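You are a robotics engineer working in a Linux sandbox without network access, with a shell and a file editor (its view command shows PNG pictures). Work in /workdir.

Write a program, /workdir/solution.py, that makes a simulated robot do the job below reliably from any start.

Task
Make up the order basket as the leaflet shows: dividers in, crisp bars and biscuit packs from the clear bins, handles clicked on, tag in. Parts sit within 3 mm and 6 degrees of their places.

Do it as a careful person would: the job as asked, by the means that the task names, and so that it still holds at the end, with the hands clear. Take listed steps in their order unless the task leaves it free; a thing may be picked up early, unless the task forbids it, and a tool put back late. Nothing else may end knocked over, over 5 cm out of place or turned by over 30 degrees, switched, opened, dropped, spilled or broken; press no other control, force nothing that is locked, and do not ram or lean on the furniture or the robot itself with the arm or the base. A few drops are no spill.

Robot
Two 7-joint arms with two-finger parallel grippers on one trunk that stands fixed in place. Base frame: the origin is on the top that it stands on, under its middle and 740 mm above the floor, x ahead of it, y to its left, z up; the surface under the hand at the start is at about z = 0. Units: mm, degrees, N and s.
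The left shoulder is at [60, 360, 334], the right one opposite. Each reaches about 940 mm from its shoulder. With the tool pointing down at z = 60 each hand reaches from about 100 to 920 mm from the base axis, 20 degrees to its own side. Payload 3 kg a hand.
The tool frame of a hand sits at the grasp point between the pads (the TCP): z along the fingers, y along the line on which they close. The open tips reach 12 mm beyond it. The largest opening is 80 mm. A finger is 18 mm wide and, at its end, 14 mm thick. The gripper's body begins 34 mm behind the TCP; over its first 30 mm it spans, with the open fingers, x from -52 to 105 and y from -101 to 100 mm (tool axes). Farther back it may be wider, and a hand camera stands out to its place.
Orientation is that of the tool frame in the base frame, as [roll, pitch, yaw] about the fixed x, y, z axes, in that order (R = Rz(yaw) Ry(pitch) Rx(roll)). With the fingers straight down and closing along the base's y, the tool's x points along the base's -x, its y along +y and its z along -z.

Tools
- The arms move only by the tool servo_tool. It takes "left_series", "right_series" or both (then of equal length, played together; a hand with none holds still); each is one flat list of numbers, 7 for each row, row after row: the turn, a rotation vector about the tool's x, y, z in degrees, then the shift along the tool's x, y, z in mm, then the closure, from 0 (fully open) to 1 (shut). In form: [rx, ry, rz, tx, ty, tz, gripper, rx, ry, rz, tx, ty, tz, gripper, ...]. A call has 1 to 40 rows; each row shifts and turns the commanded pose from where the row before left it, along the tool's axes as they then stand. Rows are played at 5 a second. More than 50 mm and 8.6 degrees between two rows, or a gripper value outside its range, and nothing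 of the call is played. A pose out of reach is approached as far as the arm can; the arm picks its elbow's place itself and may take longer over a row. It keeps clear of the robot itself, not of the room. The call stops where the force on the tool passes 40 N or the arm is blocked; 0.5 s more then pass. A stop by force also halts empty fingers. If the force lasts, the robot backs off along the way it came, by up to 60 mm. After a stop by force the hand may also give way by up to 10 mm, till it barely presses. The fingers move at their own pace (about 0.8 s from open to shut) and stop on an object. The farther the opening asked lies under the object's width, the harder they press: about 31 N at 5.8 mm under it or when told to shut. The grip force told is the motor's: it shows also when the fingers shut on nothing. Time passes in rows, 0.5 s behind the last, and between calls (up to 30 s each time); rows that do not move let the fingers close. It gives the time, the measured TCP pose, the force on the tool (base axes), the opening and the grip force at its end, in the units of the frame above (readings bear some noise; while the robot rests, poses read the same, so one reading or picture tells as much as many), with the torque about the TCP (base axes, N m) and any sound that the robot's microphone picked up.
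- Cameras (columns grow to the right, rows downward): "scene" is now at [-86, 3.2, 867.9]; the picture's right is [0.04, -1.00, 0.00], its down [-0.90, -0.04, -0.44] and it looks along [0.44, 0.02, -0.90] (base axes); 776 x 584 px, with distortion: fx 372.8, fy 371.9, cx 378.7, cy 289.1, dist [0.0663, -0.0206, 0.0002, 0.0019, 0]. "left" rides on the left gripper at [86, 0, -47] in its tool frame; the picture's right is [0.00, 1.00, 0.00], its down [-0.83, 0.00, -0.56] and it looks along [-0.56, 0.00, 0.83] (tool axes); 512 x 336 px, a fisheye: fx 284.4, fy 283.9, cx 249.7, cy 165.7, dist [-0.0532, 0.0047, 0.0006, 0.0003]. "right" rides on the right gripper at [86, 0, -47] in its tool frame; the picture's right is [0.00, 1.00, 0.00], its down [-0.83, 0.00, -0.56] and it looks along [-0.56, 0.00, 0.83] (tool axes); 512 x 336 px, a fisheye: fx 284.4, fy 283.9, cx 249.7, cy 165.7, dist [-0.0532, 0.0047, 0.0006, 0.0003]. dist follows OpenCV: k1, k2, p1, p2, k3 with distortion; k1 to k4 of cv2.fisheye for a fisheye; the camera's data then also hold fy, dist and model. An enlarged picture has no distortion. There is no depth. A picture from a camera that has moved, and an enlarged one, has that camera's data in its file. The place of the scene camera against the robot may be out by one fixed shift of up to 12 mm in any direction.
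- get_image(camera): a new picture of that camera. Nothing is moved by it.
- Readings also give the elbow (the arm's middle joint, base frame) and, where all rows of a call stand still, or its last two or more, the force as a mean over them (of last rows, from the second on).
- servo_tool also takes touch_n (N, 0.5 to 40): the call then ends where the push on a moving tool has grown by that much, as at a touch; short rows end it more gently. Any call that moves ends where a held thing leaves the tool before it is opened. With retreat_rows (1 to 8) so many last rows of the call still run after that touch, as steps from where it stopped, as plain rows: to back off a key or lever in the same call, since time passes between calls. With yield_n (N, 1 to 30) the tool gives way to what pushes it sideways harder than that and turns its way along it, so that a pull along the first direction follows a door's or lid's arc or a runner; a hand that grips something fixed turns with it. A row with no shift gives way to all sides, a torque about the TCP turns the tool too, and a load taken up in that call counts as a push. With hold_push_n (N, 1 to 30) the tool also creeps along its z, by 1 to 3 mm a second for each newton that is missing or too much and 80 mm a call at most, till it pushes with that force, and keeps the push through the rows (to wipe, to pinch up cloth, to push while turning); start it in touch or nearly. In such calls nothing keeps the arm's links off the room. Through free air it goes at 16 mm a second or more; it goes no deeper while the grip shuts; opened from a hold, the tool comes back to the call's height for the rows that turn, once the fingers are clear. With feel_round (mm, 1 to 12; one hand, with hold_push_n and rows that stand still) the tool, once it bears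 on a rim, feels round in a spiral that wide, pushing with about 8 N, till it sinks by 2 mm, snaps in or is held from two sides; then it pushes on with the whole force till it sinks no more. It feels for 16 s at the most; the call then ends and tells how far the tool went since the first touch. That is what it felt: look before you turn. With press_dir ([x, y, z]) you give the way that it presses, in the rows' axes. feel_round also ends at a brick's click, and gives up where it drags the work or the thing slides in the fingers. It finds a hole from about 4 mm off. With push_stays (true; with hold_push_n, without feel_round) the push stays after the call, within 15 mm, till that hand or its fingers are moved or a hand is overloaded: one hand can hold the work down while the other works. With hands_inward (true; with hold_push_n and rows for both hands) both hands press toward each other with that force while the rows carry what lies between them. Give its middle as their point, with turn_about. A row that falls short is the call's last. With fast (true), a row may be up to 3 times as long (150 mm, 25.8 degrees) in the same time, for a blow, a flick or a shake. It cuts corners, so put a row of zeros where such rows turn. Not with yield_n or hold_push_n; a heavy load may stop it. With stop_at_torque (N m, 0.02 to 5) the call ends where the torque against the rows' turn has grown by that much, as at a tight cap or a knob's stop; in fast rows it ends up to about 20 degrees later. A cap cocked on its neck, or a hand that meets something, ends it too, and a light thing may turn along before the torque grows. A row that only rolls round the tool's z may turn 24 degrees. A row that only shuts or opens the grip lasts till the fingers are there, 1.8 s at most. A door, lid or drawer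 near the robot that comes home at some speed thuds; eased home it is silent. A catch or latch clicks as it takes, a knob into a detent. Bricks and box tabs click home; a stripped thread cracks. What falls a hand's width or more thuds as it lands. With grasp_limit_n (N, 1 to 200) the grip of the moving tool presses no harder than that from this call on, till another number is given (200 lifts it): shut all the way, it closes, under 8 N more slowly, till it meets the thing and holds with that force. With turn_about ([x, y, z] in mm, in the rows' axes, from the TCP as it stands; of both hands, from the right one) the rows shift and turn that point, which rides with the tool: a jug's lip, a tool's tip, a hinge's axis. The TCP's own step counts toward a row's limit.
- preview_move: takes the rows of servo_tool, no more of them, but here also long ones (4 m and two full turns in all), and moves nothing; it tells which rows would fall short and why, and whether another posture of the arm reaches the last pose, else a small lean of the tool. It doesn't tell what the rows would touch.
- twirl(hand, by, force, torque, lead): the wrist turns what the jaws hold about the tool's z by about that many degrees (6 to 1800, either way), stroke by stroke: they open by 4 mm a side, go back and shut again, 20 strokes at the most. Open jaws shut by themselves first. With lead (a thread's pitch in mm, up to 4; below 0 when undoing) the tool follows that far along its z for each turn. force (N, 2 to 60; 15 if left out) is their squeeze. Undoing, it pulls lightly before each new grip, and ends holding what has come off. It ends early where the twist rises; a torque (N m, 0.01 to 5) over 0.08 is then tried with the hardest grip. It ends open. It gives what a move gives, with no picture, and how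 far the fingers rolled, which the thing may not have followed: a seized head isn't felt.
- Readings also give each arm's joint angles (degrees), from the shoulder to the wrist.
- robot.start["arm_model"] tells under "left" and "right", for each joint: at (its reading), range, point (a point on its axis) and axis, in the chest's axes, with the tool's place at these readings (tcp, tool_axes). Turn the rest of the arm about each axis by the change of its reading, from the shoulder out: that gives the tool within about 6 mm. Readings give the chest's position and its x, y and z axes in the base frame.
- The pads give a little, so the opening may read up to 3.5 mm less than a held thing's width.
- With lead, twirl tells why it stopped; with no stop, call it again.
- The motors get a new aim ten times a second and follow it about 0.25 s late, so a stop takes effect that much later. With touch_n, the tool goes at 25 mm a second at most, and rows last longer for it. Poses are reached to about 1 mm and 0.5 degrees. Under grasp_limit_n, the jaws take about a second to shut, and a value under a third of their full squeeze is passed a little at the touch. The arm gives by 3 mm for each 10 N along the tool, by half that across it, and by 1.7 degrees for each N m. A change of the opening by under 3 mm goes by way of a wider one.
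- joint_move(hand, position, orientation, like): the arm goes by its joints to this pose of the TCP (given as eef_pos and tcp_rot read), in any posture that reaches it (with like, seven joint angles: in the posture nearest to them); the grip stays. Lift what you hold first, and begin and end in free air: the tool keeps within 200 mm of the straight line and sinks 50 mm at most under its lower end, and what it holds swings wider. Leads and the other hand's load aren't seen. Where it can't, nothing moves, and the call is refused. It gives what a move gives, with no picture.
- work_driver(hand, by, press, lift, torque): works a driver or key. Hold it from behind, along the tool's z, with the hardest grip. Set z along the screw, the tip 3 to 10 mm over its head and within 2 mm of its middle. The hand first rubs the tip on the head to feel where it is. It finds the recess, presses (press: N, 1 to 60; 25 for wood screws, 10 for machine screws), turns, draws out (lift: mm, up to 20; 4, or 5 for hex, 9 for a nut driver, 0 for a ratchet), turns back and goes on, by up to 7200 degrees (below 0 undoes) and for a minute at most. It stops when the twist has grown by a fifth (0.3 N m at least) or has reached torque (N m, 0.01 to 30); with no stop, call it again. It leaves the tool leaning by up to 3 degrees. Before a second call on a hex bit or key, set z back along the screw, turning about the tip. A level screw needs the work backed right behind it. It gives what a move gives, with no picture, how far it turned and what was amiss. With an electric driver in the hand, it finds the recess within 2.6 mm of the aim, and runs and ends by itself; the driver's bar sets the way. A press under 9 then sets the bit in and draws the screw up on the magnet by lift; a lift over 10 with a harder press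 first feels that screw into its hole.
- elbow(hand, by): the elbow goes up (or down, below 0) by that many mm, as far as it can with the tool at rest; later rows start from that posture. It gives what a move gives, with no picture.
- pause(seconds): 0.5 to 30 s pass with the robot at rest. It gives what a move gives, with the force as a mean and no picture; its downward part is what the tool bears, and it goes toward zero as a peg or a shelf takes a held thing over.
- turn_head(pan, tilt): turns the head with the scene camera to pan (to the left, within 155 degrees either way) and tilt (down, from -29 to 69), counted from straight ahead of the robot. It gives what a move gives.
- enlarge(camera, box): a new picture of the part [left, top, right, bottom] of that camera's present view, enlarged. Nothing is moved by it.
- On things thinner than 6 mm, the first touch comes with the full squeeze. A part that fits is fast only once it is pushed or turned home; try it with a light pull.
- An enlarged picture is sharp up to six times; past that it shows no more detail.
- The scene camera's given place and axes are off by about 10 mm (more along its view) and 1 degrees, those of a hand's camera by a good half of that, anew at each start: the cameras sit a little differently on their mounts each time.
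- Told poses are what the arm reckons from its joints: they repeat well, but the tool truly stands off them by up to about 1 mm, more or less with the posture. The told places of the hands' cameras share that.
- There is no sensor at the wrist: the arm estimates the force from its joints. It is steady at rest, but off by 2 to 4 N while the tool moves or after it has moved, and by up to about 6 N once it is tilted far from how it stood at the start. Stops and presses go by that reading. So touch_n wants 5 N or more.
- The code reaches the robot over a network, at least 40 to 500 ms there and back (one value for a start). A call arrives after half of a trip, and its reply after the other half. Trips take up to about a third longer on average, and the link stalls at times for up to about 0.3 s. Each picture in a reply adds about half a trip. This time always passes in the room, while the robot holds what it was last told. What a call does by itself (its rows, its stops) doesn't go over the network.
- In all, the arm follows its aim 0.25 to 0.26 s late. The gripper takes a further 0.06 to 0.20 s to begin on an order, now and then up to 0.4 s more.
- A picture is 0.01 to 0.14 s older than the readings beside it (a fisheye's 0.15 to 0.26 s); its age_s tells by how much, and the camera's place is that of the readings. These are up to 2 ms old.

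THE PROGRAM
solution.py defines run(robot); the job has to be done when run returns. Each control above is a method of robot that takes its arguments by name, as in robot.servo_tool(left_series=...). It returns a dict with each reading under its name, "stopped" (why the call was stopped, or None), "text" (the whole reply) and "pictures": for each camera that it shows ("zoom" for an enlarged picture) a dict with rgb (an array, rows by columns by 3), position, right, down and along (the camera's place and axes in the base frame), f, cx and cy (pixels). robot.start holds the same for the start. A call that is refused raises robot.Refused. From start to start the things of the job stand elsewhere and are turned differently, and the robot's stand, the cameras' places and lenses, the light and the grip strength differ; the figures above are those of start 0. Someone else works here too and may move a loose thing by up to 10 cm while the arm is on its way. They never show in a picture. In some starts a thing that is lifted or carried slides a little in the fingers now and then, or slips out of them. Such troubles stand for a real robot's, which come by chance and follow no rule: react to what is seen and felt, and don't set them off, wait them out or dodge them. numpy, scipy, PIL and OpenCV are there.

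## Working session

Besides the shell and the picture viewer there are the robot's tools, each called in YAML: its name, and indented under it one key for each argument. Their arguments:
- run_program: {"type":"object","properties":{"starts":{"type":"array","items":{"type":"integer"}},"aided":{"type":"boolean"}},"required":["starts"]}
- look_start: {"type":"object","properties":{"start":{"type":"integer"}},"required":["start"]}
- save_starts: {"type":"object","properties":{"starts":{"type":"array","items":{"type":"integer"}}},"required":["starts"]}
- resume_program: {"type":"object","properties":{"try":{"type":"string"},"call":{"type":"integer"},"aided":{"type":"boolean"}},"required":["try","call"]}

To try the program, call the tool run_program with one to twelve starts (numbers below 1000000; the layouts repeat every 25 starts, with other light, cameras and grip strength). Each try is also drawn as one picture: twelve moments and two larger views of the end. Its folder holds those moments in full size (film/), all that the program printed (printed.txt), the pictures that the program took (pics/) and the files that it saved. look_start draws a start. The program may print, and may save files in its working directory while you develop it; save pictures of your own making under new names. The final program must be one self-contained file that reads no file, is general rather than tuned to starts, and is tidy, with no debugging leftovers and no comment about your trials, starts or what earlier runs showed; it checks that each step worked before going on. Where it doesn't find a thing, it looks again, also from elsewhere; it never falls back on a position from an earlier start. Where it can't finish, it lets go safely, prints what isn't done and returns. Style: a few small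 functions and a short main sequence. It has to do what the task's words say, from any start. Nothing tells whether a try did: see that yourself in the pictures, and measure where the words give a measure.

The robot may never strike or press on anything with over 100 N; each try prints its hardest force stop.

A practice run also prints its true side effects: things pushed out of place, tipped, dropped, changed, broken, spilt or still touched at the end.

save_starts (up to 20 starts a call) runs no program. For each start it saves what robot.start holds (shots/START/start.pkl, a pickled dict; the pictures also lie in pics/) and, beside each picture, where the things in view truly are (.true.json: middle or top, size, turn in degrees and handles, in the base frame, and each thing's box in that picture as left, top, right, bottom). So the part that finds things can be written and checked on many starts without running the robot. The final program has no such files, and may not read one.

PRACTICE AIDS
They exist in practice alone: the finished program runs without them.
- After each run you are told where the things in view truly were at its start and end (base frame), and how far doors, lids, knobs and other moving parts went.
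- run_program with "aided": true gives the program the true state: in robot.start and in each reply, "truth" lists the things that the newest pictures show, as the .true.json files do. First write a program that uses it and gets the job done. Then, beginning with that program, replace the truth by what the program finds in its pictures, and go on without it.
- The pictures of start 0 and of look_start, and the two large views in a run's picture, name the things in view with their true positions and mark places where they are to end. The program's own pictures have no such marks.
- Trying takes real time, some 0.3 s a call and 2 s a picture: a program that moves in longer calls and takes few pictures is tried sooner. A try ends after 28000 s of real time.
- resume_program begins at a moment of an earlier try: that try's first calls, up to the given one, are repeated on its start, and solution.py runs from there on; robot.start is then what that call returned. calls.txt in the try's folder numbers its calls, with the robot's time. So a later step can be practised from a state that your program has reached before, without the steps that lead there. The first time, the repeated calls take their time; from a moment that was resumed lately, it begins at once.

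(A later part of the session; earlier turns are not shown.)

```bash
cd /workdir; ls; wc -l src/*.py; cat src/0_head.py src/1_things.py src/2_see.py
```

```text
an.py
build.py
col.pkl
dev.py
devsrc
e1.py
e2.py
e3.py
e4.py
e5.py
ed.py
exp
fit0.npy
fit1.py
fit2.pkl
fit2.py
gaps.py
logs.py
m.py
mk.sh
o.txt
o1.txt
o2.txt
ov.py
pics
plan_test.py
runs
shots
slides.py
solution.py
src
start0
t1.py
t10.py
t11.py
t12.py
t13.py
t14.py
t15.py
t16.py
t17.py
t18.py
t19.py
t2.py
t20.py
t21.py
t22.py
t23.py
t24.py
t25.py
t26.py
t27.py
t3.py
t4.py
t5.py
t6.py
t7.py
t8.py
t9.py
tr.sh
truthlib.py
v
vlib.py
   74 src/0_head.py
   86 src/1_things.py
  337 src/2_see.py
  171 src/3_arm.py
  102 src/4_move.py
  163 src/5_plan.py
  480 src/6_job.py
 1413 total
"""Makes up the pick-up order basket: dividers, crisp bars, biscuit packs, handles, tag.

Lengths are in mm and angles in degrees; poses are 4 x 4 matrices. A thing's own frame lies under
its middle, with x along its length and z up.
"""
from dataclasses import dataclass
from functools import lru_cache
from itertools import chain, groupby, product

import cv2
import numpy as np
from numpy.linalg import inv, norm
from scipy.ndimage import maximum_filter
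from scipy.spatial import ConvexHull
from scipy.spatial.transform import Rotation


class Trouble(Exception):
    """A step did not work out."""


# ---------------------------------------------------------------------------------- geometry

def frame(x=0.0, y=0.0, z=0.0, yaw=0.0, pitch=0.0, roll=0.0):
    angles = np.radians([yaw, pitch, roll])
    (cy, cp, cr), (sy, sp, sr) = np.cos(angles).tolist(), np.sin(angles).tolist()
    return np.array([[cy * cp, cy * sp * sr - sy * cr, cy * sp * cr + sy * sr, x],
                     [sy * cp, sy * sp * sr + cy * cr, sy * sp * cr - cy * sr, y],
                     [-sp, cp * sr, cp * cr, z],
                     [0, 0, 0, 1]])


def carry(pose, points):
    """The points of a frame, as seen from outside it. Both may be stacks."""
    return points @ np.swapaxes(pose[..., :3, :3], -1, -2) + pose[..., None, :3, 3]


def raised(pose, by):
    return frame(z=by) @ pose


def heading(pose):
    return np.degrees(np.arctan2(pose[1, 0], pose[0, 0]))


def gap(a, b):
    return norm(a[:3, 3] - b[:3, 3])


def turn_between(a, b):
    return Rotation.from_matrix(a[:3, :3].T @ b[:3, :3]).as_rotvec(degrees=True)


def block(pose, half, rounding=0.0):
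    """An obstacle: a box about the pose's origin, grown by the rounding."""
    return np.r_[inv(pose)[:3].ravel(), half, rounding]


def floor_at(z):
    return block(frame(z=z - 500), (3000, 3000, 500))


def clearance(centres, radii, blocks):
    """The least distance, up to 50, between balls (..., n, 3) and blocks; below 0 they overlap."""
    def distances(points, blocks):
        into = blocks[:, :12].reshape(-1, 3, 4)
        out = np.abs(into[..., :3] @ points.T + into[..., 3:]) - blocks[:, 12:15, None]
        return norm(np.maximum(out, 0), axis=1) + np.minimum(out.max(1), 0) - blocks[:, 15:]

    blocks, middles = np.array(blocks), centres.mean(-2, keepdims=True)
    span = (norm(centres - middles, axis=-1) + radii).max()
    near = blocks[distances(middles.reshape(-1, 3), blocks).min(1) < span + 50]
    least = distances(centres.reshape(-1, 3), near).min(0, initial=500).reshape(centres.shape[:-1])
    return np.minimum((least - radii).min(-1), 50)


# ------------------------------------------------------------------------ the things of the job

@dataclass
class Kind:
    count: int
    solids: list                # boxes in its own frame: (middle, half size)
    rests_at: float = 0.0       # height of its foot on the table, in a bin or in its holder
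    width: float = 0.0          # between the pads
    grips: tuple = ()           # grasp points: place along its length, height and cost
    stands: bool = False        # it stands in a holder and is put into a slot


def slab(length, width, bottom, top, x=0.0, y=0.0):
    return (x, y, (bottom + top) / 2), (length / 2, width / 2, (top - bottom) / 2)


FLOOR, RIM, SOCKET_TOP, BIN_WALL = 4.0, 66.0, 78.0, 36.0
SOCKETS = list(product((-56, 56), (-81, 81)))
PACKS = ("milk", "peach")
BYSTANDERS = ("posts", "board")     # tall things of the next job on the table
PACK = Kind(2, [slab(52, 47, 0, 30), slab(73, 47, 14, 16)], 2, 47, ((0, 30, 0), (0, 34, 0.8), (0, 37, 2.2)))
BAR_FOOT = 41.0                 # half the length of a bar's flat underside
BAR_GRIPS = ([(x, z, cost) for x in (-45, 45) for z, cost in ((27, 0), (30, 1))]
             + [(x, z, cost) for x in (-20, 0, 20) for z, cost in ((28, 0), (32, 0.8), (35, 2.2))])
KINDS = {
    "basket": Kind(1, [slab(372, 16, 0, RIM, y=y) for y in (-80, 80)]
                   + [slab(15, 176, 0, RIM, x=x) for x in (-178.5, 178.5)]
                   + [slab(15.2, 15.2, RIM, SOCKET_TOP, x, y) for x, y in SOCKETS]
                   + [slab(73, 11.2, RIM, SOCKET_TOP, y=81)]),
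    "leaflet": Kind(1, [slab(420, 60, 0, 297, y=30)]),
    "posts": Kind(1, [slab(122, 56, 0, 30)] + [slab(24, 24, 10, 195, x) for x in (-35, 35)]),
    "board": Kind(1, [slab(240, 44, 0, 20), slab(258, 6, 20, 82)]),
    "divider": Kind(2, [slab(142, 4, 0, 56), slab(40, 4, 56, 76)], 8, 4, ((0, 62, 0), (8, 62, 1), (-8, 62, 1)), True),
    "bar": Kind(4, [slab(100, 30, 0, 28), slab(125, 30, 13, 15)], 2, 30, BAR_GRIPS),
    "milk": PACK,
    "peach": PACK,
    "handle": Kind(2, [slab(172, 10, 80, 90)] + [slab(10, 10, 0, 80, x) for x in (-81, 81)],
                   8, 10, ((16, 87, 0), (0, 87, 2)), True),
    "tag": Kind(1, [slab(66, 4, 0, 52)], 8, 4, ((6, 47, 0), (0, 47, 0.5), (12, 47, 0.5)), True),
}

# The leaflet's steps: each part's place in the basket, whose y points to the tag's pocket.
ORDER = ([("divider", frame(x, 0, FLOOR, 90)) for x in (-79, 79)]
         + [("bar", frame(x, 0, FLOOR, 90)) for x in (-56.25, 56.25, -18.75, 18.75)]
         + [("milk", frame(-126, y, FLOOR)) for y in (34, -34)]
         + [("peach", frame(126, y, FLOOR)) for y in (34, -34)]
         + [("handle", frame(x, 0, RIM, 90)) for x in (-56, 56)]
         + [("tag", frame(0, 81, RIM))])

LEAFLET_LEAN = 27.0


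@lru_cache(None)
def kind_balls(kind):
    """A thing as balls (x, y, z, radius) in its own frame."""
    found = []
    for middle, half in KINDS[kind].solids:
        radius = min(half)
        axes = [np.linspace(radius - h, h - radius, int(h / 8) + 2) for h in half]
        found += [(*np.add(middle, point), radius) for point in set(product(*axes))]
    return np.array(found)


@dataclass(eq=False)
class Thing:
    kind: str
    pose: np.ndarray
    votes: float = 0.0          # how sure the pictures are of it

    def blocks(self):
        pose = self.pose @ frame(roll=-LEAFLET_LEAN) if self.kind == "leaflet" else self.pose
        return [block(pose @ frame(*middle), half) for middle, half in KINDS[self.kind].solids] + self.holder()

    def holder(self):
        in_holder = KINDS[self.kind].stands and abs(self.pose[2, 3] - KINDS[self.kind].rests_at) < 2.5
        return [block(self.pose @ frame(z=2), (KINDS[self.kind].solids[0][1][0] + 12, 22, 10))] if in_holder else []

    def cover(self):
        """What hides a part of its outline."""
        return self.blocks()[1:] if self.kind in BYSTANDERS else self.holder()

    def overlaps(self, blocks):
        cores = carry(self.pose, kind_balls(self.kind)[:, :3])
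        return clearance(cores[cores[:, 2] > 10], 8 if self.holder() else 0, blocks) < 0


# ------------------------------------------------------------------------------------- seeing

# Colours are (red over green, blue over green, lightness), in logarithms against the gripper's white.
# A paint has a cue, which is about 1 higher on it than around it, and its least and greatest colour.
PAINTS = {name: np.array(rows, np.float32) for name, rows in {
    "white": [(-4, 7, 7), (-0.08, -0.08, -0.4), (0.08, 0.12, 9)],
    "dark": [(0, 0, -7), (-9, -9, -9), (9, 9, 9)],
    "black": [(0, 0, -4), (-0.1, -0.1, -9), (0.1, 0.1, -0.55)],
    "slate": [(-5, 5, -3), (-0.13, -0.02, -1.1), (0.04, 0.15, -0.1)],
    "yellow": [(-2, -4, 0), (-0.02, -1.2, -0.6), (0.16, -0.3, 9)],
    "red": [(3, 1, 0), (0.5, -0.25, -9), (9, 0.1, 9)],
    "orange": [(3, -3, 0), (0.15, -1.2, -9), (0.5, -0.25, 9)],
    "teal": [(-4, 2, -1), (-9, -0.25, -9), (0.02, 0.1, 0.05)],
    "pink": [(4, 5, 0), (0.15, 0.06, -9), (0.6, 0.4, 9)],
    "bluish": [(-9, 10, 1), (-0.14, 0.01, -0.6), (0.03, 0.18, 9)],
    "wood": [(4, -4, -1), (0.07, -0.38, -0.9), (0.26, -0.11, 0.2)],
    "cream": [(0, -9, 3), (-0.08, -0.13, -0.5), (0.15, 0.1, 9)],
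}.items()}
CAMERA = frame(86, 0, -47, pitch=-34.2) @ frame(yaw=90)      # in the tool's frame; z along the view
CELL = 4


def level(length, width, z, x=0.0, y=0.0):
    """The corners of a level rectangle."""
    return np.array(list(product((x - length / 2, x + length / 2), (y - width / 2, y + width / 2), (z - 0.1, z))))


def plate(length, bottom, top):
    return np.vstack([level(length, 4, bottom), level(length, 4, top)])


def pillow(length, top_length, width, height, bevel):
    """A sealed wrapper: a body that runs out into flat ends."""
    return np.vstack([level(length, width, height / 2), level(top_length, width - 2 * bevel, height),
                      level(top_length, width, height - bevel), level(top_length, width, bevel)])


def bow():
    """The handle: a round tube on two square feet."""
    rings = [(side * (63 + (18 + 5 * np.cos(a)) * np.cos(t)), 5 * np.sin(a), 67 + (18 + 5 * np.cos(a)) * np.sin(t))
             for side, t, a in product((-1, 1), np.linspace(0, np.pi / 2, 7), np.linspace(-np.pi / 2, np.pi / 2, 5))]
    return np.vstack([rings, level(170, 8, 0.1), level(172, 4, 12), level(162, 10, 12)])


def figure(x, up, length, width, slant):
    """A drawing on the leaflet."""
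    return carry(frame(roll=90 - LEAFLET_LEAN) @ frame(x, up, yaw=slant), level(length, width, 0))


# What each kind looks like: convex bodies and their paints.
LABEL = [(level(27.5, 41, 30), "cream"), (level(11, 34, 30, x=4.3), "dark")]
LOOKS = {
    "basket": [(level(372, 176, RIM), "white"), (level(342, 144, RIM), "dark"),
               (level(73.2, 11.2, SOCKET_TOP, y=81), "white"), (level(66.6, 4.6, 76, y=81), "dark")]
    + [(level(8.6, 8.6, 75.5, *at), "dark") for at in SOCKETS],
    "leaflet": [(figure(0, 148.5, 420, 297, 0), "white"), (figure(152, 62, 91, 43, 0), "dark"),
                (figure(48, 68, 78, 39, -16), "dark"), (figure(50, 195, 57, 40, -13), "orange")]
    + [(figure(x, up, 78, 38, -15), "dark") for x, up in ((-151, 188), (-50, 188), (150, 188), (-152, 44))],
    "posts": [(np.vstack([level(122, 56, 0.1), level(122, 56, 8)]), "wood")],
    "board": [(np.vstack([level(240, 44, 0.1), level(240, 44, 20)]), "wood")],
    "handle": [(bow(), "red")],
    "bar": [(pillow(125, 84, 29.2, 28, 4.5), "orange"), (level(60, 20.7, 26.8), "teal")],
    "peach": [(pillow(70, 29, 46, 30, 2), "pink")] + LABEL,
    "milk": [(pillow(70, 29, 46, 30, 2), "bluish")] + LABEL,
    "tag": [(plate(66, 0, 52), "yellow")],
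    "divider": [(plate(142, 0, 56), "slate"), (plate(40, 56, 76), "slate")],
    "pads": [(np.array(list(product((-9, 9), (side * 41, side * 49), (-4.5, 10.2)))), "black") for side in (-1, 1)],
}


@lru_cache(None)
def edges(kind):
    """Points along the bodies' edges, as (n, 7, 3): place, step to the next, both faces' normals, paint."""
    found = []
    for corners, paint in LOOKS[kind]:
        hull = ConvexHull(corners)
        for face, corner in product(range(len(hull.simplices)), range(3)):
            other = hull.neighbors[face, corner]
            normals = hull.equations[[face, other], :3]
            a, b = corners[np.delete(hull.simplices[face], corner)]
            if face < other and normals[0] @ normals[1] < 0.9999 and norm(b - a) > 0.5:
                count = int(np.clip(norm(b - a) / 4, 2, 40))
                found += [(a + (b - a) * (i + 0.5) / count, (b - a) / count, *normals, *PAINTS[paint])
                          for i in range(count)]
    x, y, z = np.array(found)[:, 0].T
    covered = {"pads": abs(y) < 44, "handle": (abs(x) < 76) & (z < 20), "divider": (abs(x) < 19.9) & (abs(z - 56) < 0.2),
               "basket": (z < 70) & ((abs(abs(x) - 56) < 14) | (abs(x) < 56) & (y > 0))}
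    return np.array(found)[~covered.get(kind, z < -1)]


def contour(kind, eye):
    """The edge points on the outline as seen from the eye: places, steps, outward directions, paints."""
    places, steps, first, second = edges(kind).swapaxes(0, 1)[:4]
    sight = places - eye
    outward = np.cross(sight, steps)
    outward *= (np.sign((outward * (first + second)).sum(1)) / (norm(outward, axis=1) + 1e-9))[:, None]
    on = (first * sight).sum(1) * (second * sight).sum(1) < 0
    return places[on], steps[on], outward[on], edges(kind)[on, 4:]


def likeness(colours, paints):
    """1 for colours within the paints' range, falling to 0 outside it."""
    beyond = np.maximum(paints[..., 1, :] - colours, colours - paints[..., 2, :]) * np.float32([12, 12, 5])
    return np.clip(1 - np.maximum(np.maximum(beyond[..., 0], beyond[..., 1]), beyond[..., 2]), 0, 1)


def hidden(eye, points, blocks):
    """Which points lie behind a block."""
    blocks = np.array(blocks)
    into, half = blocks[:, :12].reshape(-1, 3, 4), blocks[:, 12:15, None] + blocks[:, 15:, None]
    origin = (into @ [*eye, 1])[..., None]
    sight = into[..., :3] @ (points - eye).T + 1e-9
    a, b = (-half - origin) / sight, (half - origin) / sight
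    enters, leaves = np.minimum(a, b).max(1), np.maximum(a, b).min(1)
    return ((enters < leaves) & (enters > 0) & (enters < 1 - 6 / norm(points - eye, axis=1))).any(0)


class View:
    """A hand camera's picture, with the poses of the camera and the tool."""

    def __init__(self, picture, fix, tool, opening):
        self.lens, self.told = picture, tool @ CAMERA
        self.told[:3, :3] = Rotation.from_matrix(np.c_[picture["right"], picture["down"], picture["along"]]).as_matrix()
        self.tool = self.told @ inv(CAMERA)
        self.hand = [block(tool @ frame(z=-60), (21, 105, 26))] + [
            block(tool @ frame(0, side * (opening / 2 + out), z), half, 1.5)
            for side in (-1, 1) for out, z, half in ((8, 0, (10, 7, 12)), (20, -22, (11, 14, 16)))]
        self.correct(fix)
        rgb = cv2.GaussianBlur(picture["rgb"].astype(np.float32), (0, 0), 0.7)
        gripper = rgb[-len(rgb) // 5:].reshape(-1, 3)
        white = np.median(gripper[gripper.min(1) >= np.percentile(gripper.min(1), 70)], axis=0)
        self.image = np.log(rgb / (white + 1) + 0.2) @ np.float32([[1, 0, 1 / 3], [-1, -1, 1 / 3], [0, 1, 1 / 3]])

    def correct(self, fix):
        """Sets the camera's pose: the told one, moved by the fix."""
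        self.pose = self.told @ fix
        self.corner, self.plans = np.array([-200, self.pose[1, 3] - 640]), {}

    def pixels(self, pose, points):
        """Where the points of a frame at this pose in the camera's frame show in the picture."""
        x, y, z = carry(pose, points).T
        lens, out = self.lens, np.hypot(x, y) + 1e-9
        angle = np.minimum(np.arctan2(out, z), 1.5)
        scale = angle * np.polyval([*lens["dist"][::-1], 1], angle ** 2) / out
        return np.c_[lens["cx"] + lens["f"] * x * scale, lens["cy"] + lens["fy"] * y * scale]

    def colours(self, pixels):
        return cv2.remap(self.image, pixels.astype(np.float32), None, cv2.INTER_LINEAR, borderValue=(np.nan,) * 3)

    def plan(self, z):
        """The picture laid on the level plane at this height, in cells along x and y from the corner."""
        if z not in self.plans:
            knots = self.corner + (np.indices((68, 80)).reshape(2, -1).T * 4 + 1.5) * CELL
            pixels = self.pixels(inv(self.pose) @ frame(z=z), np.pad(knots, ((0, 0), (0, 1))))
            self.plans[z] = self.colours(cv2.resize(pixels.reshape(68, 80, 2), None, fx=4, fy=4))
        return self.plans[z]


@dataclass
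class Sighting:
    pose: np.ndarray
    shown: float        # the share of the outline that is in view
    support: float      # the share of that on which the picture has a fitting edge
    firmness: float     # the same for its sides or for its ends, whichever is less
    matches: tuple


def match(view, kind, pose, reach, blocks):
    """Looks for the picture's edges within reach (mm) of the outline of a thing at this pose."""
    seen = inv(view.pose) @ pose
    places, steps, outward, paints = contour(kind, inv(seen)[:3, 3])
    at = view.pixels(seen, places)
    along, out = view.pixels(seen, places + steps) - at, view.pixels(seen, places + outward) - at
    weights = np.minimum(norm(along, axis=1) / 3, 1)
    along /= norm(along, axis=1, keepdims=True) + 1e-9
    normals = along[:, ::-1] * [1, -1]
    normals *= np.sign((normals * out).sum(1, keepdims=True))
    reaches = np.clip(reach * norm(out, axis=1, keepdims=True), 1.3, 30)
    span = int(reaches.max() + 1)
    lines = at[:, None] + np.arange(-span - 2, span + 3)[:, None] * normals[:, None]
    colours = sum(view.colours(lines + shift * along[:, None]) for shift in (-1, 0, 1)) / 3
    contrast = ((colours[:, :-2] - colours[:, 2:]) * paints[:, :1]).sum(2)
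    before, here, after = contrast[:, :-2], contrast[:, 1:-1], contrast[:, 2:]
    peaks = (here >= before) & (here > after) & (here > 0.12)
    offsets = np.arange(-span, span + 1) + (after - before) / np.where(peaks, 4 * here - 2 * (before + after), np.inf)
    strength = np.tanh(here * 2) * likeness(colours[:, :-4], paints[:, None])
    merit = np.where(peaks & (np.abs(offsets) < reaches), strength * np.exp(-0.5 * (offsets / reaches) ** 2), 0)
    shown = np.isfinite(here[:, span])
    if kind != "pads":
        shown &= ~hidden(view.pose[:3, 3], carry(pose, places), blocks + view.hand)
    found = np.flatnonzero(shown & (merit.max(1) > 0))
    best = found, merit.argmax(1)[found]
    matches = (places[found], normals[found], at[found] + offsets[best][:, None] * normals[found],
               weights[found] * strength[best])
    fitting, ends = np.minimum(strength[best] * 2, 1), np.abs(steps[:, 0]) < norm(steps, axis=1) / 2
    support, *parts = [(some[found] @ fitting) / (some[shown].sum() + 1)
                       for some in (weights, weights * ends, weights * ~ends)]
    return Sighting(pose, weights[shown].sum() / weights.sum(), support, min(parts), matches)


def misses(view, seen, matches):
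    places, normals, pixels, _ = matches
    return ((view.pixels(seen, places) - pixels) * normals).sum(1)


def adjust(misses_at, weights, change, doubt, scale):
    """The change that best removes the misses, but for those far over the scale; doubt is how large it may be."""
    stiffness = np.diag(1 / np.square(doubt))
    for _ in range(3):
        now = misses_at(change)
        slopes = np.array([misses_at(change + step) - now for step in np.eye(len(change)) / 100]) * 100
        pulls = slopes * weights / (1 + (now / scale) ** 2)
        change = change - np.linalg.solve(pulls @ slopes.T + stiffness, pulls @ now + stiffness @ change)
    return change


def align(view, kind, pose, doubt, blocks, reaches=(7, 4, 2.5, 1.5)):
    """Fits a thing's outline to the picture. doubt is for x, y, z, yaw, pitch and roll in its own frame."""
    change, seen = np.zeros(6), inv(view.pose) @ pose
    for reach in reaches:
        matches = match(view, kind, pose @ frame(*change), reach, blocks).matches
        change = adjust(lambda c: misses(view, seen @ frame(*c), matches), matches[3], change, doubt,
                        0.4 + reach / 4)
    return match(view, kind, pose @ frame(*change), 1.5, blocks)


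@lru_cache(None)
def pattern(kind):
    """Pairs of points just inside and just outside a thing's outline, with their paints."""
    lean = LEAFLET_LEAN if kind == "leaflet" else 0 if KINDS[kind].stands else 90
    places, steps, outward, paints = contour(kind, (frame(roll=-lean) @ [300, -1e6, 400, 1])[:3])
    marks = np.cumsum(norm(steps, axis=1) * ((places[:, 2] > 14) | (kind in BYSTANDERS)))
    pick = np.searchsorted(marks, np.linspace(1, marks[-1] - 1, int(np.clip(marks[-1] / 14, 20, 70))))
    margin = (8 if kind in ("basket", "leaflet") else 4.5) * outward[pick]
    return places[pick] - margin, places[pick] + margin, paints[pick]


def suspects(view, kind):
    """The poses on the table at which the picture is most like a thing of this kind."""
    (inner, outer, paints), z = pattern(kind), KINDS[kind].rests_at
    step = min(np.degrees(1.4 * norm(outer[0] - inner[0]) / 2 / norm(inner[:, :2], axis=1).max()), 12)
    yaws = np.arange(*{"leaflet": (-120, -60), "milk": (-180, 180)}.get(kind, (-180, 0)), step)
    border, maps = 72, {}

    def shifted(point, paint):
        key = round((point[2] + z) / 6) * 6, paint.tobytes()
        if key not in maps:
            layers = np.float32([view.plan(key[0]) @ paint[0], likeness(view.plan(key[0]), paint)])
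            maps[key] = np.pad(layers, ((0, 0), (border, border), (border, border)), constant_values=np.nan)
        row, column = np.round(point[:2] / CELL).astype(int) + border
        return maps[key][:, row:row - 2 * border, column:column - 2 * border]

    scores = np.zeros((len(yaws), *view.plan(0).shape[:2]), np.float32)
    for score, yaw in zip(scores, yaws):
        for a, b, paint in zip(carry(frame(yaw=yaw), inner), carry(frame(yaw=yaw), outer), paints):
            (cue, like), around = shifted(a, paint), shifted(b, paint)[0]
            score += cv2.patchNaNs(np.clip(cue - around, -1, 1) * like, 0)
    best = scores.max(0) / len(paints)
    tops = np.argwhere((best == maximum_filter(best, 7)) & (best > 0.2))
    tops = sorted(tops, key=lambda top: -best[tuple(top)])[:KINDS[kind].count + 3]
    return [frame(*view.corner + top * CELL, z, yaws[scores[:, top[0], top[1]].argmax()]) for top in tops]


RESTING = (10, 10, 1.5, 5, 0.3, 0.3)
ROUGHLY = (10, 10, 10, 5, 1, 1)


def sight(view, thing, blocks, doubt=RESTING, **options):
    """Aligns a thing with the picture; a pack's print may lie either way round."""
    sightings = []
    for flip in (0, 180) if thing.kind in PACKS else (0,):
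        sightings.append(align(view, thing.kind, thing.pose @ frame(yaw=flip), doubt, blocks + thing.cover(), **options))
        sightings[-1].pose = sightings[-1].pose @ frame(yaw=flip)
    return max(sightings, key=lambda seen: seen.support)


def sight_near(view, thing, blocks, doubt, moves):
    """The best sighting of a thing that may have made one of these moves, or None."""
    sightings = [sight(view, Thing(thing.kind, thing.pose @ move), blocks, doubt) for move in [frame(), *moves]]
    best = max(sightings, key=lambda seen: seen.support + seen.firmness)
    return best if best.support > 0.4 and best.firmness > 0.3 and best.shown > 0.7 else None


def upright(pose, z):
    return frame(*pose[:2, 3], z, heading(pose))


def weigh(views, thing, blocks):
    """The thing as the views have it, with their votes for or against it."""
    votes, best = 0.0, (0, thing.pose)
    for view in views:
        if match(view, thing.kind, thing.pose, 1, blocks + thing.cover()).shown > 0.3:
            seen = sight(view, thing, blocks)
            weight = seen.shown ** 2 * min(1, 450 / gap(view.pose, thing.pose)) ** 2
            support = seen.support if gap(seen.pose, thing.pose) < 15 else 0
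            votes += weight * (max(support, 0.35) - 0.55)
            best = max(best, (weight * (support - 0.55), seen.pose), key=lambda entry: entry[0])
    return Thing(thing.kind, upright(best[1], KINDS[thing.kind].rests_at), votes)


def find(views, kind, blocks, doubt=RESTING):
    """The things of a kind that the views show, the surest first; none of them lies in a block."""
    sightings = [sight(view, Thing(kind, pose @ frame(yaw=flip)), blocks, doubt, reaches=(10, 6, 3.5, 2))
                 for view in views for pose in suspects(view, kind) for flip in (0, 180)[:1 + (kind == "basket")]]
    poses = []
    for seen in sorted(sightings, key=lambda seen: -seen.support * seen.shown ** 0.5):
        known = any(gap(seen.pose, pose) < 10 and norm(turn_between(seen.pose, pose)) < 10 for pose in poses)
        if seen.support > 0.55 and seen.shown > 0.35 and not known:
            poses.append(seen.pose)
    found = []
    for thing in sorted((weigh(views, Thing(kind, pose), blocks) for pose in poses), key=lambda thing: -thing.votes):
        if thing.votes > 0.04 and not thing.overlaps(blocks + [b for other in found for b in other.blocks()]):
            found.append(thing)
    return found


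def calibrate(views, basket):
    """How a camera truly sits against its told place, by the basket and the open pads; None if they do not tell."""
    def misses_at(change):
        fix, placed = frame(*change[:6]), basket @ frame(*change[6:8], 0, change[8])
        return np.concatenate([misses(view, inv(view.told @ fix) @ (view.tool if kind == "pads" else placed), matches)
                               for view, kind, matches in marks])

    change, marks = np.zeros(9), []
    for kind, reaches in (("basket", (20, 14, 9, 6, 4, 2.5, 1.5)), ("pads", (7, 4, 2.5, 1.5))):
        for view in views:
            view.correct(frame(*change[:6]))
            seen = align(view, kind, view.tool if kind == "pads" else basket, ROUGHLY, [], reaches)
            marks += [(view, kind, seen.matches)] * bool(seen.support > 0.62 and seen.shown > 0.5)
        if len(marks) < 3:
            return None
        for scale in (30, 3, 0.7):
            change = adjust(misses_at, np.concatenate([matches[3] for *_, matches in marks]), change,
                            (8, 8, 8, 1, 1, 1, 30, 30, 10), scale)
    return frame(*change[:6]) if np.median(np.abs(misses_at(change))) < 0.6 else None
```

```bash
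cd /workdir; cat src/3_arm.py src/4_move.py
```

```text
# --------------------------------------------------------------------------------------- arms

DOWN = frame(roll=180)
FULL_OPENING = 80.0
MAST = [block(frame(z=55), (0, 0, 55), 58), block(frame(-55, 0, 480, pitch=-7), (0, 0, 420), 40)]
SHOULDER = [block(frame(), (70, 0, 0), 86), block(frame(z=-167), (0, 0, 167), 86)]      # x along its hinge
FIXED = MAST + [floor_at(0)] + [part for y in (360, -360) for part in (
    block(frame(60, y, 167), (0, 0, 167), 68), block(frame(60, y, 334), (0, 0, 0), 90),
    block(frame(15, y, 10), (85, 60, 10), 35))]
TRAVEL_HEIGHT = 200.0


def balls(radius, xs, ys, zs):
    return [(*centre, radius) for centre in product(xs, ys, zs)]


PALM = np.array(balls(10, (-8, 8), np.linspace(-91, 91, 24), (-44,))
                + balls(21, (0,), np.linspace(-81, 81, 10), (-64, -92))
                + balls(32, (0,), (-50, 0, 50), (-92,)) + balls(20, (0,), (-80, 72), (-130,))
                + balls(6, (-46, -36), (-11, 0, 11), (-49, -63, -77))
                + balls(19, (91,), (0,), (-65,)) + balls(10, (45,), (0,), (-84,))
                + balls(10, (62,), (0,), (-77,)) + balls(48, (0,), (0,), (-135, -165)))


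@lru_cache(None)
def hand_balls(opening):
    """The hand as balls (x, y, z, radius) in the tool's frame."""
    section = [(out, z) for z, outs in ((7.5, (4.5, 10)), (1.5, (4.5, 12)), (-4.5, (5, 14)), (-10.5, (9, 16)),
                                        (-17, (13, 19)), (-23, (15, 21)), (-29, (15, 22))) for out in outs]
    fingers = [(x, side * (opening / 2 + out), z, 4.5) for side, x, (out, z) in product((-1, 1), (-5, 5), section)]
    return np.vstack([PALM, fingers])


def load_balls(kind, in_hand):
    """A held part as balls in the tool's frame."""
    found = kind_balls(kind)
    return np.c_[carry(in_hand, found[:, :3]), found[:, 3]]


def hand_clearance(poses, shape, blocks):
    return clearance(carry(np.asarray(poses), shape[:, :3]), shape[:, 3], blocks)


class Linkage:
    """An arm's kinematics, and the search for postures and for ways between them."""

    LINK_RADII = np.array([70, 75, 85, 70, 62, 55, 52, 52, 55, 50])

    def __init__(self, start, side):
        model = start["arm_model"][side]
        self.zero = np.array(model["at"])
        self.low, self.high = np.array(model["range"]).T
        self.points = np.array(model["point"]) + start["chest position"]
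        self.axes = np.array(model["axis"]) / norm(model["axis"], axis=1)[:, None]
        self.twists = np.zeros((7, 1, 4, 4))
        self.twists[:, 0, :3, :3] = np.cross(np.eye(3), self.axes[:, None])
        self.twists[:, 0, :3, 3] = np.cross(self.points, self.axes)
        self.tool = told_pose(start, side)
        other_y = -self.points[0, 1]
        self.others = MAST + [block(frame(60, other_y, 334), (70, 0, 0), 90),
                              block(frame(60, other_y, 350), (0, 0, 350), 90)]
        self.easy = np.array([0, 0, 0, 120, 0, 50, -20.0])
        spread = np.random.default_rng(0).uniform(-1, 1, (30, 7))
        self.seeds = self.easy + spread * [110, 40, 110, 45, 160, 60, 150]

    def chain(self, q):
        """For postures (n, 7): a point on each joint's axis, the axes and the tool's pose."""
        angles = np.radians(q - self.zero).T[..., None, None]
        moved = np.eye(4) + np.sin(angles) * self.twists + (1 - np.cos(angles)) * (self.twists @ self.twists)
        for joint in range(1, 7):
            moved[joint] = moved[joint - 1] @ moved[joint]
        points = np.einsum("jnab,jb->nja", moved[..., :3, :3], self.points) + moved[..., :3, 3].swapaxes(0, 1)
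        return points, np.einsum("jnab,jb->nja", moved[..., :3, :3], self.axes), moved[6] @ self.tool

    def links(self, q):
        """Balls along the arm from the shoulder to the wrist, the shoulder's pose and the tool's."""
        points, axes, tool = self.chain(q)
        shoulder, elbow, wrist = points[:, 1], points[:, 3], points[:, 4]
        flange = tool[:, :3, 3] - 207 * tool[:, :3, 2]
        along = [shoulder + t * (points[:, 2] - shoulder) for t in (0.45, 0.8)]
        along += [elbow + t * (wrist - elbow) for t in (0, 0.28, 0.55, 0.85)]
        along += [wrist - 75 * axes[:, 5], wrist + 65 * axes[:, 5], flange, flange - 45 * tool[:, :3, 2]]
        swung = [frame(*self.points[0], np.degrees(np.arctan2(y, x))) for x, y, _ in axes[:, 1]]
        return np.stack(along, 1), np.array(swung), tool

    def room_left(self, q, shape, blocks):
        """How far the arm with this hand keeps from the blocks, and from where it would be too near the robot."""
        centres, swung, tool = self.links(q)
        far_end = np.concatenate([centres[:, 5:], carry(tool, PALM[:, :3])], 1)
        radii = np.r_[self.LINK_RADII[5:], PALM[:, 3]]
        return np.minimum.reduce([
            clearance(centres, self.LINK_RADII, blocks + self.others + [floor_at(0)]),
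            hand_clearance(tool, shape, blocks + FIXED), clearance(far_end, radii, self.others),
            clearance(carry(inv(swung), far_end), radii, SHOULDER)])

    def solve(self, q, pose, steps, ease):
        """Postures near q that reach the pose, eased away from the joints' limits, and their miss."""
        for step in range(steps):
            points, axes, tool = self.chain(q)
            miss = np.c_[(pose[:3, 3] - tool[:, :3, 3]) / 250,
                         Rotation.from_matrix(pose[:3, :3] @ tool[:, :3, :3].swapaxes(1, 2)).as_rotvec()]
            jac = np.concatenate([np.cross(axes, tool[:, None, :3, 3] - points) / 250, axes], 2)
            weight = np.clip(np.minimum(q - self.low, self.high - q) / 10, 0.1, 1)[:, :, None]
            back = weight * jac @ inv(jac.swapaxes(1, 2) @ (weight * jac) + 3e-4 * np.eye(6))
            wish = (np.exp((self.low - q) / 10) - np.exp((q - self.high) / 10)
                    + (self.easy - q) * [6, 0, 6, 0, 6, 0, 1] / 1e4) * ease * (step < steps - 4)
            miss_left = miss - np.einsum("nji,nj->ni", jac, wish)
            change = np.degrees(wish + np.einsum("nji,ni->nj", back, miss_left))
            change /= np.maximum(1, np.abs(change).max(1) / 25)[:, None]
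            q = np.clip(q + change, self.low, self.high)
        return q, norm(miss, axis=1) * 250

    def posture(self, poses, blocks, now, spare=0):
        """The best posture at the end of a row of poses that the arm can follow: (posture, cost, pose) or None.

        The last poses, as many as are spare, may be left out at a cost.
        """
        q, strain, best = np.vstack([now, self.seeds]), 0.0, None
        for index, pose in enumerate(poses):
            if norm(pose[:3, 3] - 207 * pose[:3, 2] - self.points[0]) > 795:
                break
            before, left_out = q, len(poses) - 1 - index
            q, miss = self.solve(q, pose, 9 if index else 32, 0.15 if index else 0.5)
            margin = np.minimum(q - self.low, self.high - q).min(1)
            strain = np.maximum(strain, np.maximum(0, 12 - margin) / 4 + np.maximum(0, 50 - q[:, 3]) / 15)
            good = (miss < 1.5) & (margin > 2.5) & (q[:, 5] < 125) & (q[:, 3] > 32)
            good &= (np.abs(q - before).max(1) < 40) | (index == 0)
            if good.any():
                good[good] = self.room_left(q[good], PALM[-2:], blocks) > 8
            q, strain = q[good], strain[good]
            if not len(q):
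                break
            cost = strain + np.abs(q - self.easy) @ [0.5, 0, 2, 0, 4, 0, 0.5] / 400 + 1.5 * left_out
            choice = np.argmin(cost + np.abs(q - now).max(1) / 200)
            if left_out <= spare and (not best or cost[choice] < best[1]):
                best = q[choice], cost[choice], pose
        return best

    def route(self, start, goal, shape, blocks):
        """Postures that lead from start to goal in clear straight moves of the joints, high over the table."""
        ends = np.array([start, goal])
        tools = self.chain(ends)[2]
        blocks = blocks + [floor_at(min(150, (carry(tools, shape[:, :3])[..., 2] - shape[:, 3]).min() - 25))]
        at_ends = self.room_left(ends, shape, blocks)

        def clear(*stops):
            line = np.vstack([np.linspace(a, b, 4 + int(np.abs(b - a).max() / 5)) for a, b in zip(stops, stops[1:])])
            away = norm(self.chain(line)[2][:, None, :3, 3] - tools[:, :3, 3], axis=2)
            return np.all(self.room_left(line, shape, blocks) > (at_ends - 4 + away / 8).min(1).clip(None, 20))

        def lifted(q, by):
            return self.solve(q[None], raised(self.chain(q[None])[2][0], by), 15, 0.2)[0][0]

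        ways = [[]] + [[lifted((start + goal) / 2, by)] for by in (80, 160, 260)]
        ways += [[lifted(start, by), lifted(goal, by)] for by in (80, 180)]
        rng = np.random.default_rng(0)
        for spread in np.linspace(5, 40, 200):
            shift = rng.normal(0, spread, 7) - [0, spread / 2, 0, spread, 0, 0, 0]
            ways.append([np.clip(start + t * (goal - start) + shift, self.low + 6, self.high - 6)
                         for t in ((0.2, 0.8), (0, 1))[len(ways) % 2]])
        for way in ways:
            if at_ends[1] > -2 and clear(start, *way, goal):
                return way + [goal]
        raise Trouble("no clear way for the arm")


def told_pose(reading, side):
    roll, pitch, yaw = reading[side + "_tcp_rot"]
    return frame(*reading[side + "_eef_pos"], yaw, pitch, roll)


LOOKOUTS = [np.array([swing, 0, 0, 100, 0, 112, 0.0]) for swing in (60, 15, -35, -90)]
PARKED = LOOKOUTS[-1]


class Arm:
    """One arm: its latest readings, what it holds and its moves."""

    def __init__(self, robot, side):
        self.robot, self.side = robot, side
        self.linkage = Linkage(robot.start, side)
        self.aim = told_pose(robot.start, side)
        self.asked_opening = FULL_OPENING
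        self.held, self.in_hand, self.hold = None, None, None
        self.way_back, self.failed_puts = None, 0
        self.camera_fix, self.clicks = np.eye(4), 0
        self.note(robot.start)

    def note(self, reply):
        """Takes over the readings of a reply, and tells whether the move went to its end."""
        self.pose = told_pose(reply, self.side)
        self.joints = np.array(reply[self.side + "_joint angles"])
        self.opening = reply[self.side + "_opening"]
        self.force = np.array(reply[self.side + "_wrist_force"])
        self.reply = reply
        self.clicks += any(sound in (reply.get("heard") or "") for sound in ("snap", "click"))
        arrived = not reply["stopped"] and gap(self.pose, self.aim) < 5
        if not arrived:
            self.aim = self.pose
        return arrived

    def play(self, rows, **options):
        closure = 1 - self.asked_opening / FULL_OPENING
        series = [float(value) for row in rows for value in (*row, closure)]
        return self.note(self.robot.servo_tool(**{self.side + "_series": series}, **options))

    def move(self, *poses, speed=150, **options):
        """Goes in straight lines through the poses; False if it was stopped on the way."""
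        rows = []
        for pose in poses:
            turn, shift = turn_between(self.aim, pose), pose[:3, 3] - self.aim[:3, 3]
            count = int(max(norm(shift), 5 * norm(turn)) / speed * 5) + 1
            for index in range(count):
                axes = self.aim[:3, :3] @ Rotation.from_rotvec(turn * index / count, degrees=True).as_matrix()
                rows.append([*turn / count, *shift @ axes / count])
            self.aim = pose
        return self.play(rows, **options)

    def go(self, *poses, **options):
        if not self.move(*poses, **options):
            raise Trouble("the arm was stopped: %s" % (self.reply["stopped"] or "out of reach"))

    def grip(self, opening, **options):
        self.asked_opening = min(opening, FULL_OPENING)
        self.play([np.zeros(6)], **options)

    def shape(self):
        hand = hand_balls(self.opening)
        return np.vstack([hand, load_balls(self.held.kind, self.in_hand)]) if self.held else hand

    def blocks(self):
        centres, _, tool = self.linkage.links(self.joints[None])
        hand = block(tool[0] @ frame(25, 0, -80), (80, 100, 95), 25)
        return [hand] + [block(frame(*centre), (0, 0, 0), radius + 25)
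                         for centre, radius in zip(centres[0], Linkage.LINK_RADII)]

    def travel(self, posture, blocks, pose=None):
        """Goes by the joints to a posture."""
        stops = [self.joints] + self.linkage.route(self.joints, posture, self.shape(), blocks)
        steps = np.vstack([np.linspace(a, b, int(np.abs(b - a)[:6].max() / 65) + 2)[1:]
                           for a, b in zip(stops, stops[1:])])
        poses = list(self.linkage.chain(steps)[2])
        poses[-1] = poses[-1] if pose is None else pose
        for step, self.aim in zip(steps, poses):
            angles = Rotation.from_matrix(self.aim[:3, :3]).as_euler("xyz", degrees=True)
            try:
                reply = self.robot.joint_move(hand=self.side, position=self.aim[:3, 3].tolist(),
                                              orientation=angles.tolist(), like=step.tolist())
            except self.robot.Refused as refusal:
                self.aim = self.pose
                raise Trouble("the move was refused: %s" % refusal)
            if not self.note(reply):
                raise Trouble("the arm was stopped: %s" % reply["stopped"])

    def park(self, blocks):
        if np.abs(self.joints - PARKED).max() > 15:
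            self.travel(PARKED, blocks)

    def look(self):
        picture = self.robot.get_image(camera=self.side)["pictures"][self.side]
        return View(picture, self.camera_fix, self.pose, self.opening)

    def look_at(self, point, turn, distance, blocks):
        """A view of a point from above, or None; turn swings the hand round it, from the shoulder's side."""
        back = np.degrees(np.arctan2(*(self.linkage.points[0] - point)[1::-1]))
        for slant in (-14, -34, 0, -44):
            pose = frame(*point, back + turn) @ DOWN @ frame(pitch=slant) @ frame(z=-distance, yaw=90) @ inv(CAMERA)
            found = self.linkage.posture([pose], blocks, self.joints)
            if found and found[1] < 2 and self.linkage.room_left(found[0][None], self.shape(), blocks) > 20:
                self.travel(found[0], blocks, pose)
                return self.look()
```

```bash
cd /workdir; cat src/5_plan.py
```

```text
# ----------------------------------------------------------------------------------- planning

@dataclass(eq=False)
class Hold:
    """How a part sits in the fingers."""
    grip: np.ndarray            # the tool in the part's frame, before it is pitched
    pitch: float
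    width: float
    cost: float

    def tool(self, skew=0.0, roll=0.0):
        return self.grip @ frame(yaw=skew, roll=roll) @ frame(pitch=self.pitch)


@dataclass(eq=False)
class Way:
    """A way of the hand down and up again."""
    low: np.ndarray
    clear: np.ndarray           # straight above low
    top: np.ndarray
    opening: float
    cost: float

    def poses(self):
        return [self.low, (self.low + self.clear) / 2, *np.linspace(self.clear, self.top, 4)]

    def hover(self, arm, blocks):
        """The posture, its cost and the pose at which an arm begins the way; near its shoulder that lies lower."""
        return arm.linkage.posture(self.poses(), blocks, arm.joints, spare=2)

    def shunned_cost(self, shunned):
        """shunned are poses of the tool at which something has failed."""
        return 3 * sum(gap(self.low, pose) < 15 and norm(turn_between(self.low, pose)) < 12 for pose in shunned)


@dataclass
class Plan:
    arm: Arm
    grasp: tuple                # the thing, its hold, and the flip, skew and roll of the hand at the pick
    way: Way
    cost: float


def holds(kind):
    grips = [(frame(x, 0, z), KINDS[kind].width, cost) for x, z, cost in KINDS[kind].grips]
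    if kind in PACKS:
        grips.append((frame(z=23, yaw=90), 73, 2.5))
    return [Hold(grip @ DOWN, pitch, width, cost + abs(pitch) / 15 + (pitch < 0))
            for grip, width, cost in grips for pitch in (0, 15, 30, 45, -15, -30)]


def attitudes(kind):
    """How a part may be held over its place: either way round, a pack also leaning; (turn, pose, cost)."""
    return [(turn, frame(z=15, roll=lean) @ frame(z=-15, yaw=turn), abs(lean) / 5)
            for turn, lean in product((0, 180), (0, 15, -15, 25, -25) if kind in PACKS else (0,))]


def way_up(low, opening, rise, hanging, blocks, margin=2.0):
    """The way straight up by the rise, then back along the tool till what hangs below can travel."""
    clear, shape = raised(low, rise), hand_balls(opening)
    top = clear @ frame(z=max(TRAVEL_HEIGHT + hanging - clear[2, 3], 20) / clear[2, 2])
    if hand_clearance(low, shape, blocks + FIXED) > margin:
        poses = np.vstack([np.linspace(low, clear, 4), np.linspace(clear, top, 6)[1:]])
        room = hand_clearance(poses, shape, blocks + FIXED).min()
        if room > margin:
            return Way(low, clear, top, opening, max(0, 7 - room) / 3)


def way_to_pick(thing, hold, flip, skew, roll, blocks):
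    across = np.radians(abs(skew))
    opening = round(min(FULL_OPENING, hold.width / np.cos(across) + 18 * np.tan(across) + 10 + abs(roll) / 3))
    low = thing.pose @ frame(yaw=flip) @ hold.tool(skew, roll)
    way = way_up(low, opening, 35, hold.grip[2, 3], blocks)
    if way and hand_clearance(low, PALM, [floor_at(BIN_WALL)]) < 2:
        way.cost += 4
    return way


def way_to_put(kind, tool, width, place, attitude, blocks):
    """The way to bring a part as deep into its place as there is room for the tool, given in its frame.

    Plates and handles go all the way in. The fingers do not fit beside bars and packs, so these are
    let go just above their places, a bar with its far end dipped into its lane.
    """
    opening, near, place = min(FULL_OPENING, width + 8), np.copysign(1, tool[0, 3]), place @ attitude[1]
    stages = product(range(0, 31 if kind == "bar" else 1, 6), range(0, 1 if KINDS[kind].stands else 66, 2))
    stages = sorted((fall + 0.6 * tilt, tilt, fall) for tilt, fall in stages)
    lows = [place @ frame(-near * BAR_FOOT, 0, fall, pitch=-near * tilt) @ frame(near * BAR_FOOT) @ tool
            for _, tilt, fall in stages]
    for index in np.flatnonzero(hand_clearance(lows, hand_balls(opening), blocks) > 2)[:12]:
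        (sinking, _, fall), low = stages[index], lows[index]
        foot = place[2, 3] + fall
        way = way_up(low, opening, max(15, SOCKET_TOP + 15 - foot), low[2, 3] - foot, blocks)
        if way:
            way.cost = attitude[2] + sinking / (4 if kind == "bar" else 12) + way.cost * KINDS[kind].stands
            return way


def plan_carry(arms, things, place, obstacles, shunned):
    """The best arm, thing, hold and ways to bring one of these like things to the place, or None.

    obstacles(thing) gives the blocks of everything else; arms maps each arm to the cost of using it.
    """
    kind, blocks = things[0].kind, {thing: obstacles(thing) for thing in things}
    postures, picks, best = {}, {}, None

    def strain(arm, way, thing):
        if (arm, way) not in postures:
            postures[arm, way] = way.hover(arm, blocks[thing])
        return postures[arm, way][1] if postures[arm, way] else np.inf

    options = []
    for hold, attitude in product(holds(kind), attitudes(kind)):
        put = way_to_put(kind, hold.tool(), hold.width, place, attitude, blocks[things[0]])
        skews = (0, 15, -15, 30, -30) if not KINDS[kind].stands and hold.width < 70 else (0,)
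        rolls = (0,) if KINDS[kind].stands else (0, 10, -10, 20, -20)
        flips = attitude[:1] if kind == "tag" else (0, 180)
        cost = put and hold.cost + put.cost + put.shunned_cost(shunned)
        options += [(cost + abs(skew) / 8 + abs(roll) / 4, put, (thing, hold, flip, skew, roll))
                    for thing, flip, skew, roll in product(things, flips, skews, rolls) if put]
    for cost, put, grasp in sorted(options, key=lambda option: option[0]):
        thing, hold = grasp[:2]
        if best and (cost > best.cost - 0.8 or len(postures) > 300):
            break
        if grasp not in picks:
            picks[grasp] = way_to_pick(*grasp, blocks[thing])
        for arm, total in arms.items() if picks[grasp] else ():
            total += cost + picks[grasp].cost + picks[grasp].shunned_cost(shunned)
            for way in (put, picks[grasp]):
                total += strain(arm, way, thing) if total < (best.cost if best else np.inf) else 0
            if total < (best.cost if best else np.inf):
                best = Plan(arm, grasp, picks[grasp], total)
    return best


def best_way(arms, ways, blocks, shunned):
    """Of ways, each with a tag, the cheapest that an arm can follow: (arm, way, tag)."""
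    best, least = None, np.inf
    ways = [(way.cost + way.shunned_cost(shunned), way, tag) for way, tag in ways if way]
    for (cost, way, tag), (arm, arm_cost) in product(sorted(ways, key=lambda entry: entry[0]), arms.items()):
        found = cost + arm_cost < least - (1.5 if len(ways) > 10 else 0) and way.hover(arm, blocks)
        if found and cost + arm_cost + found[1] < least:
            best, least = (arm, way, tag), cost + arm_cost + found[1]
    if not best:
        raise Trouble("the hand finds no way to the place")
    return best


def ways_to_draw(thing, place, blocks):
    """Ways to set the shut fingertips on a part in the basket, each with the tool's pose on the part."""
    top = 2 * KINDS[thing.kind].solids[0][0][2]
    spots = product((0, 17, -17, 34, -34), (0, 4, -4, 8, -8)) if thing.kind == "bar" else product(
        (0, 8, -8), (0, 7, -7, 14, -14))
    for (along, aside), pitch in product(spots, (0, 10, 20, 30)):
        tools = np.array([frame(along, aside, top, yaw) @ DOWN @ frame(pitch=pitch) @ frame(9 * bool(pitch), 0, -12)
                          for yaw in range(0, 360, 20)])
        for tool, room in zip(tools, hand_clearance(place @ tools, hand_balls(0), blocks)):
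            way = room > 1 and way_up(thing.pose @ tool, 0, 25, top, blocks, margin=1)
            if way:
                way.cost += pitch / 15 + abs(aside) / 8 + max(0, 7 - room) / 5 - gap(way.low, place @ tool) / 3
                yield way, tool
```

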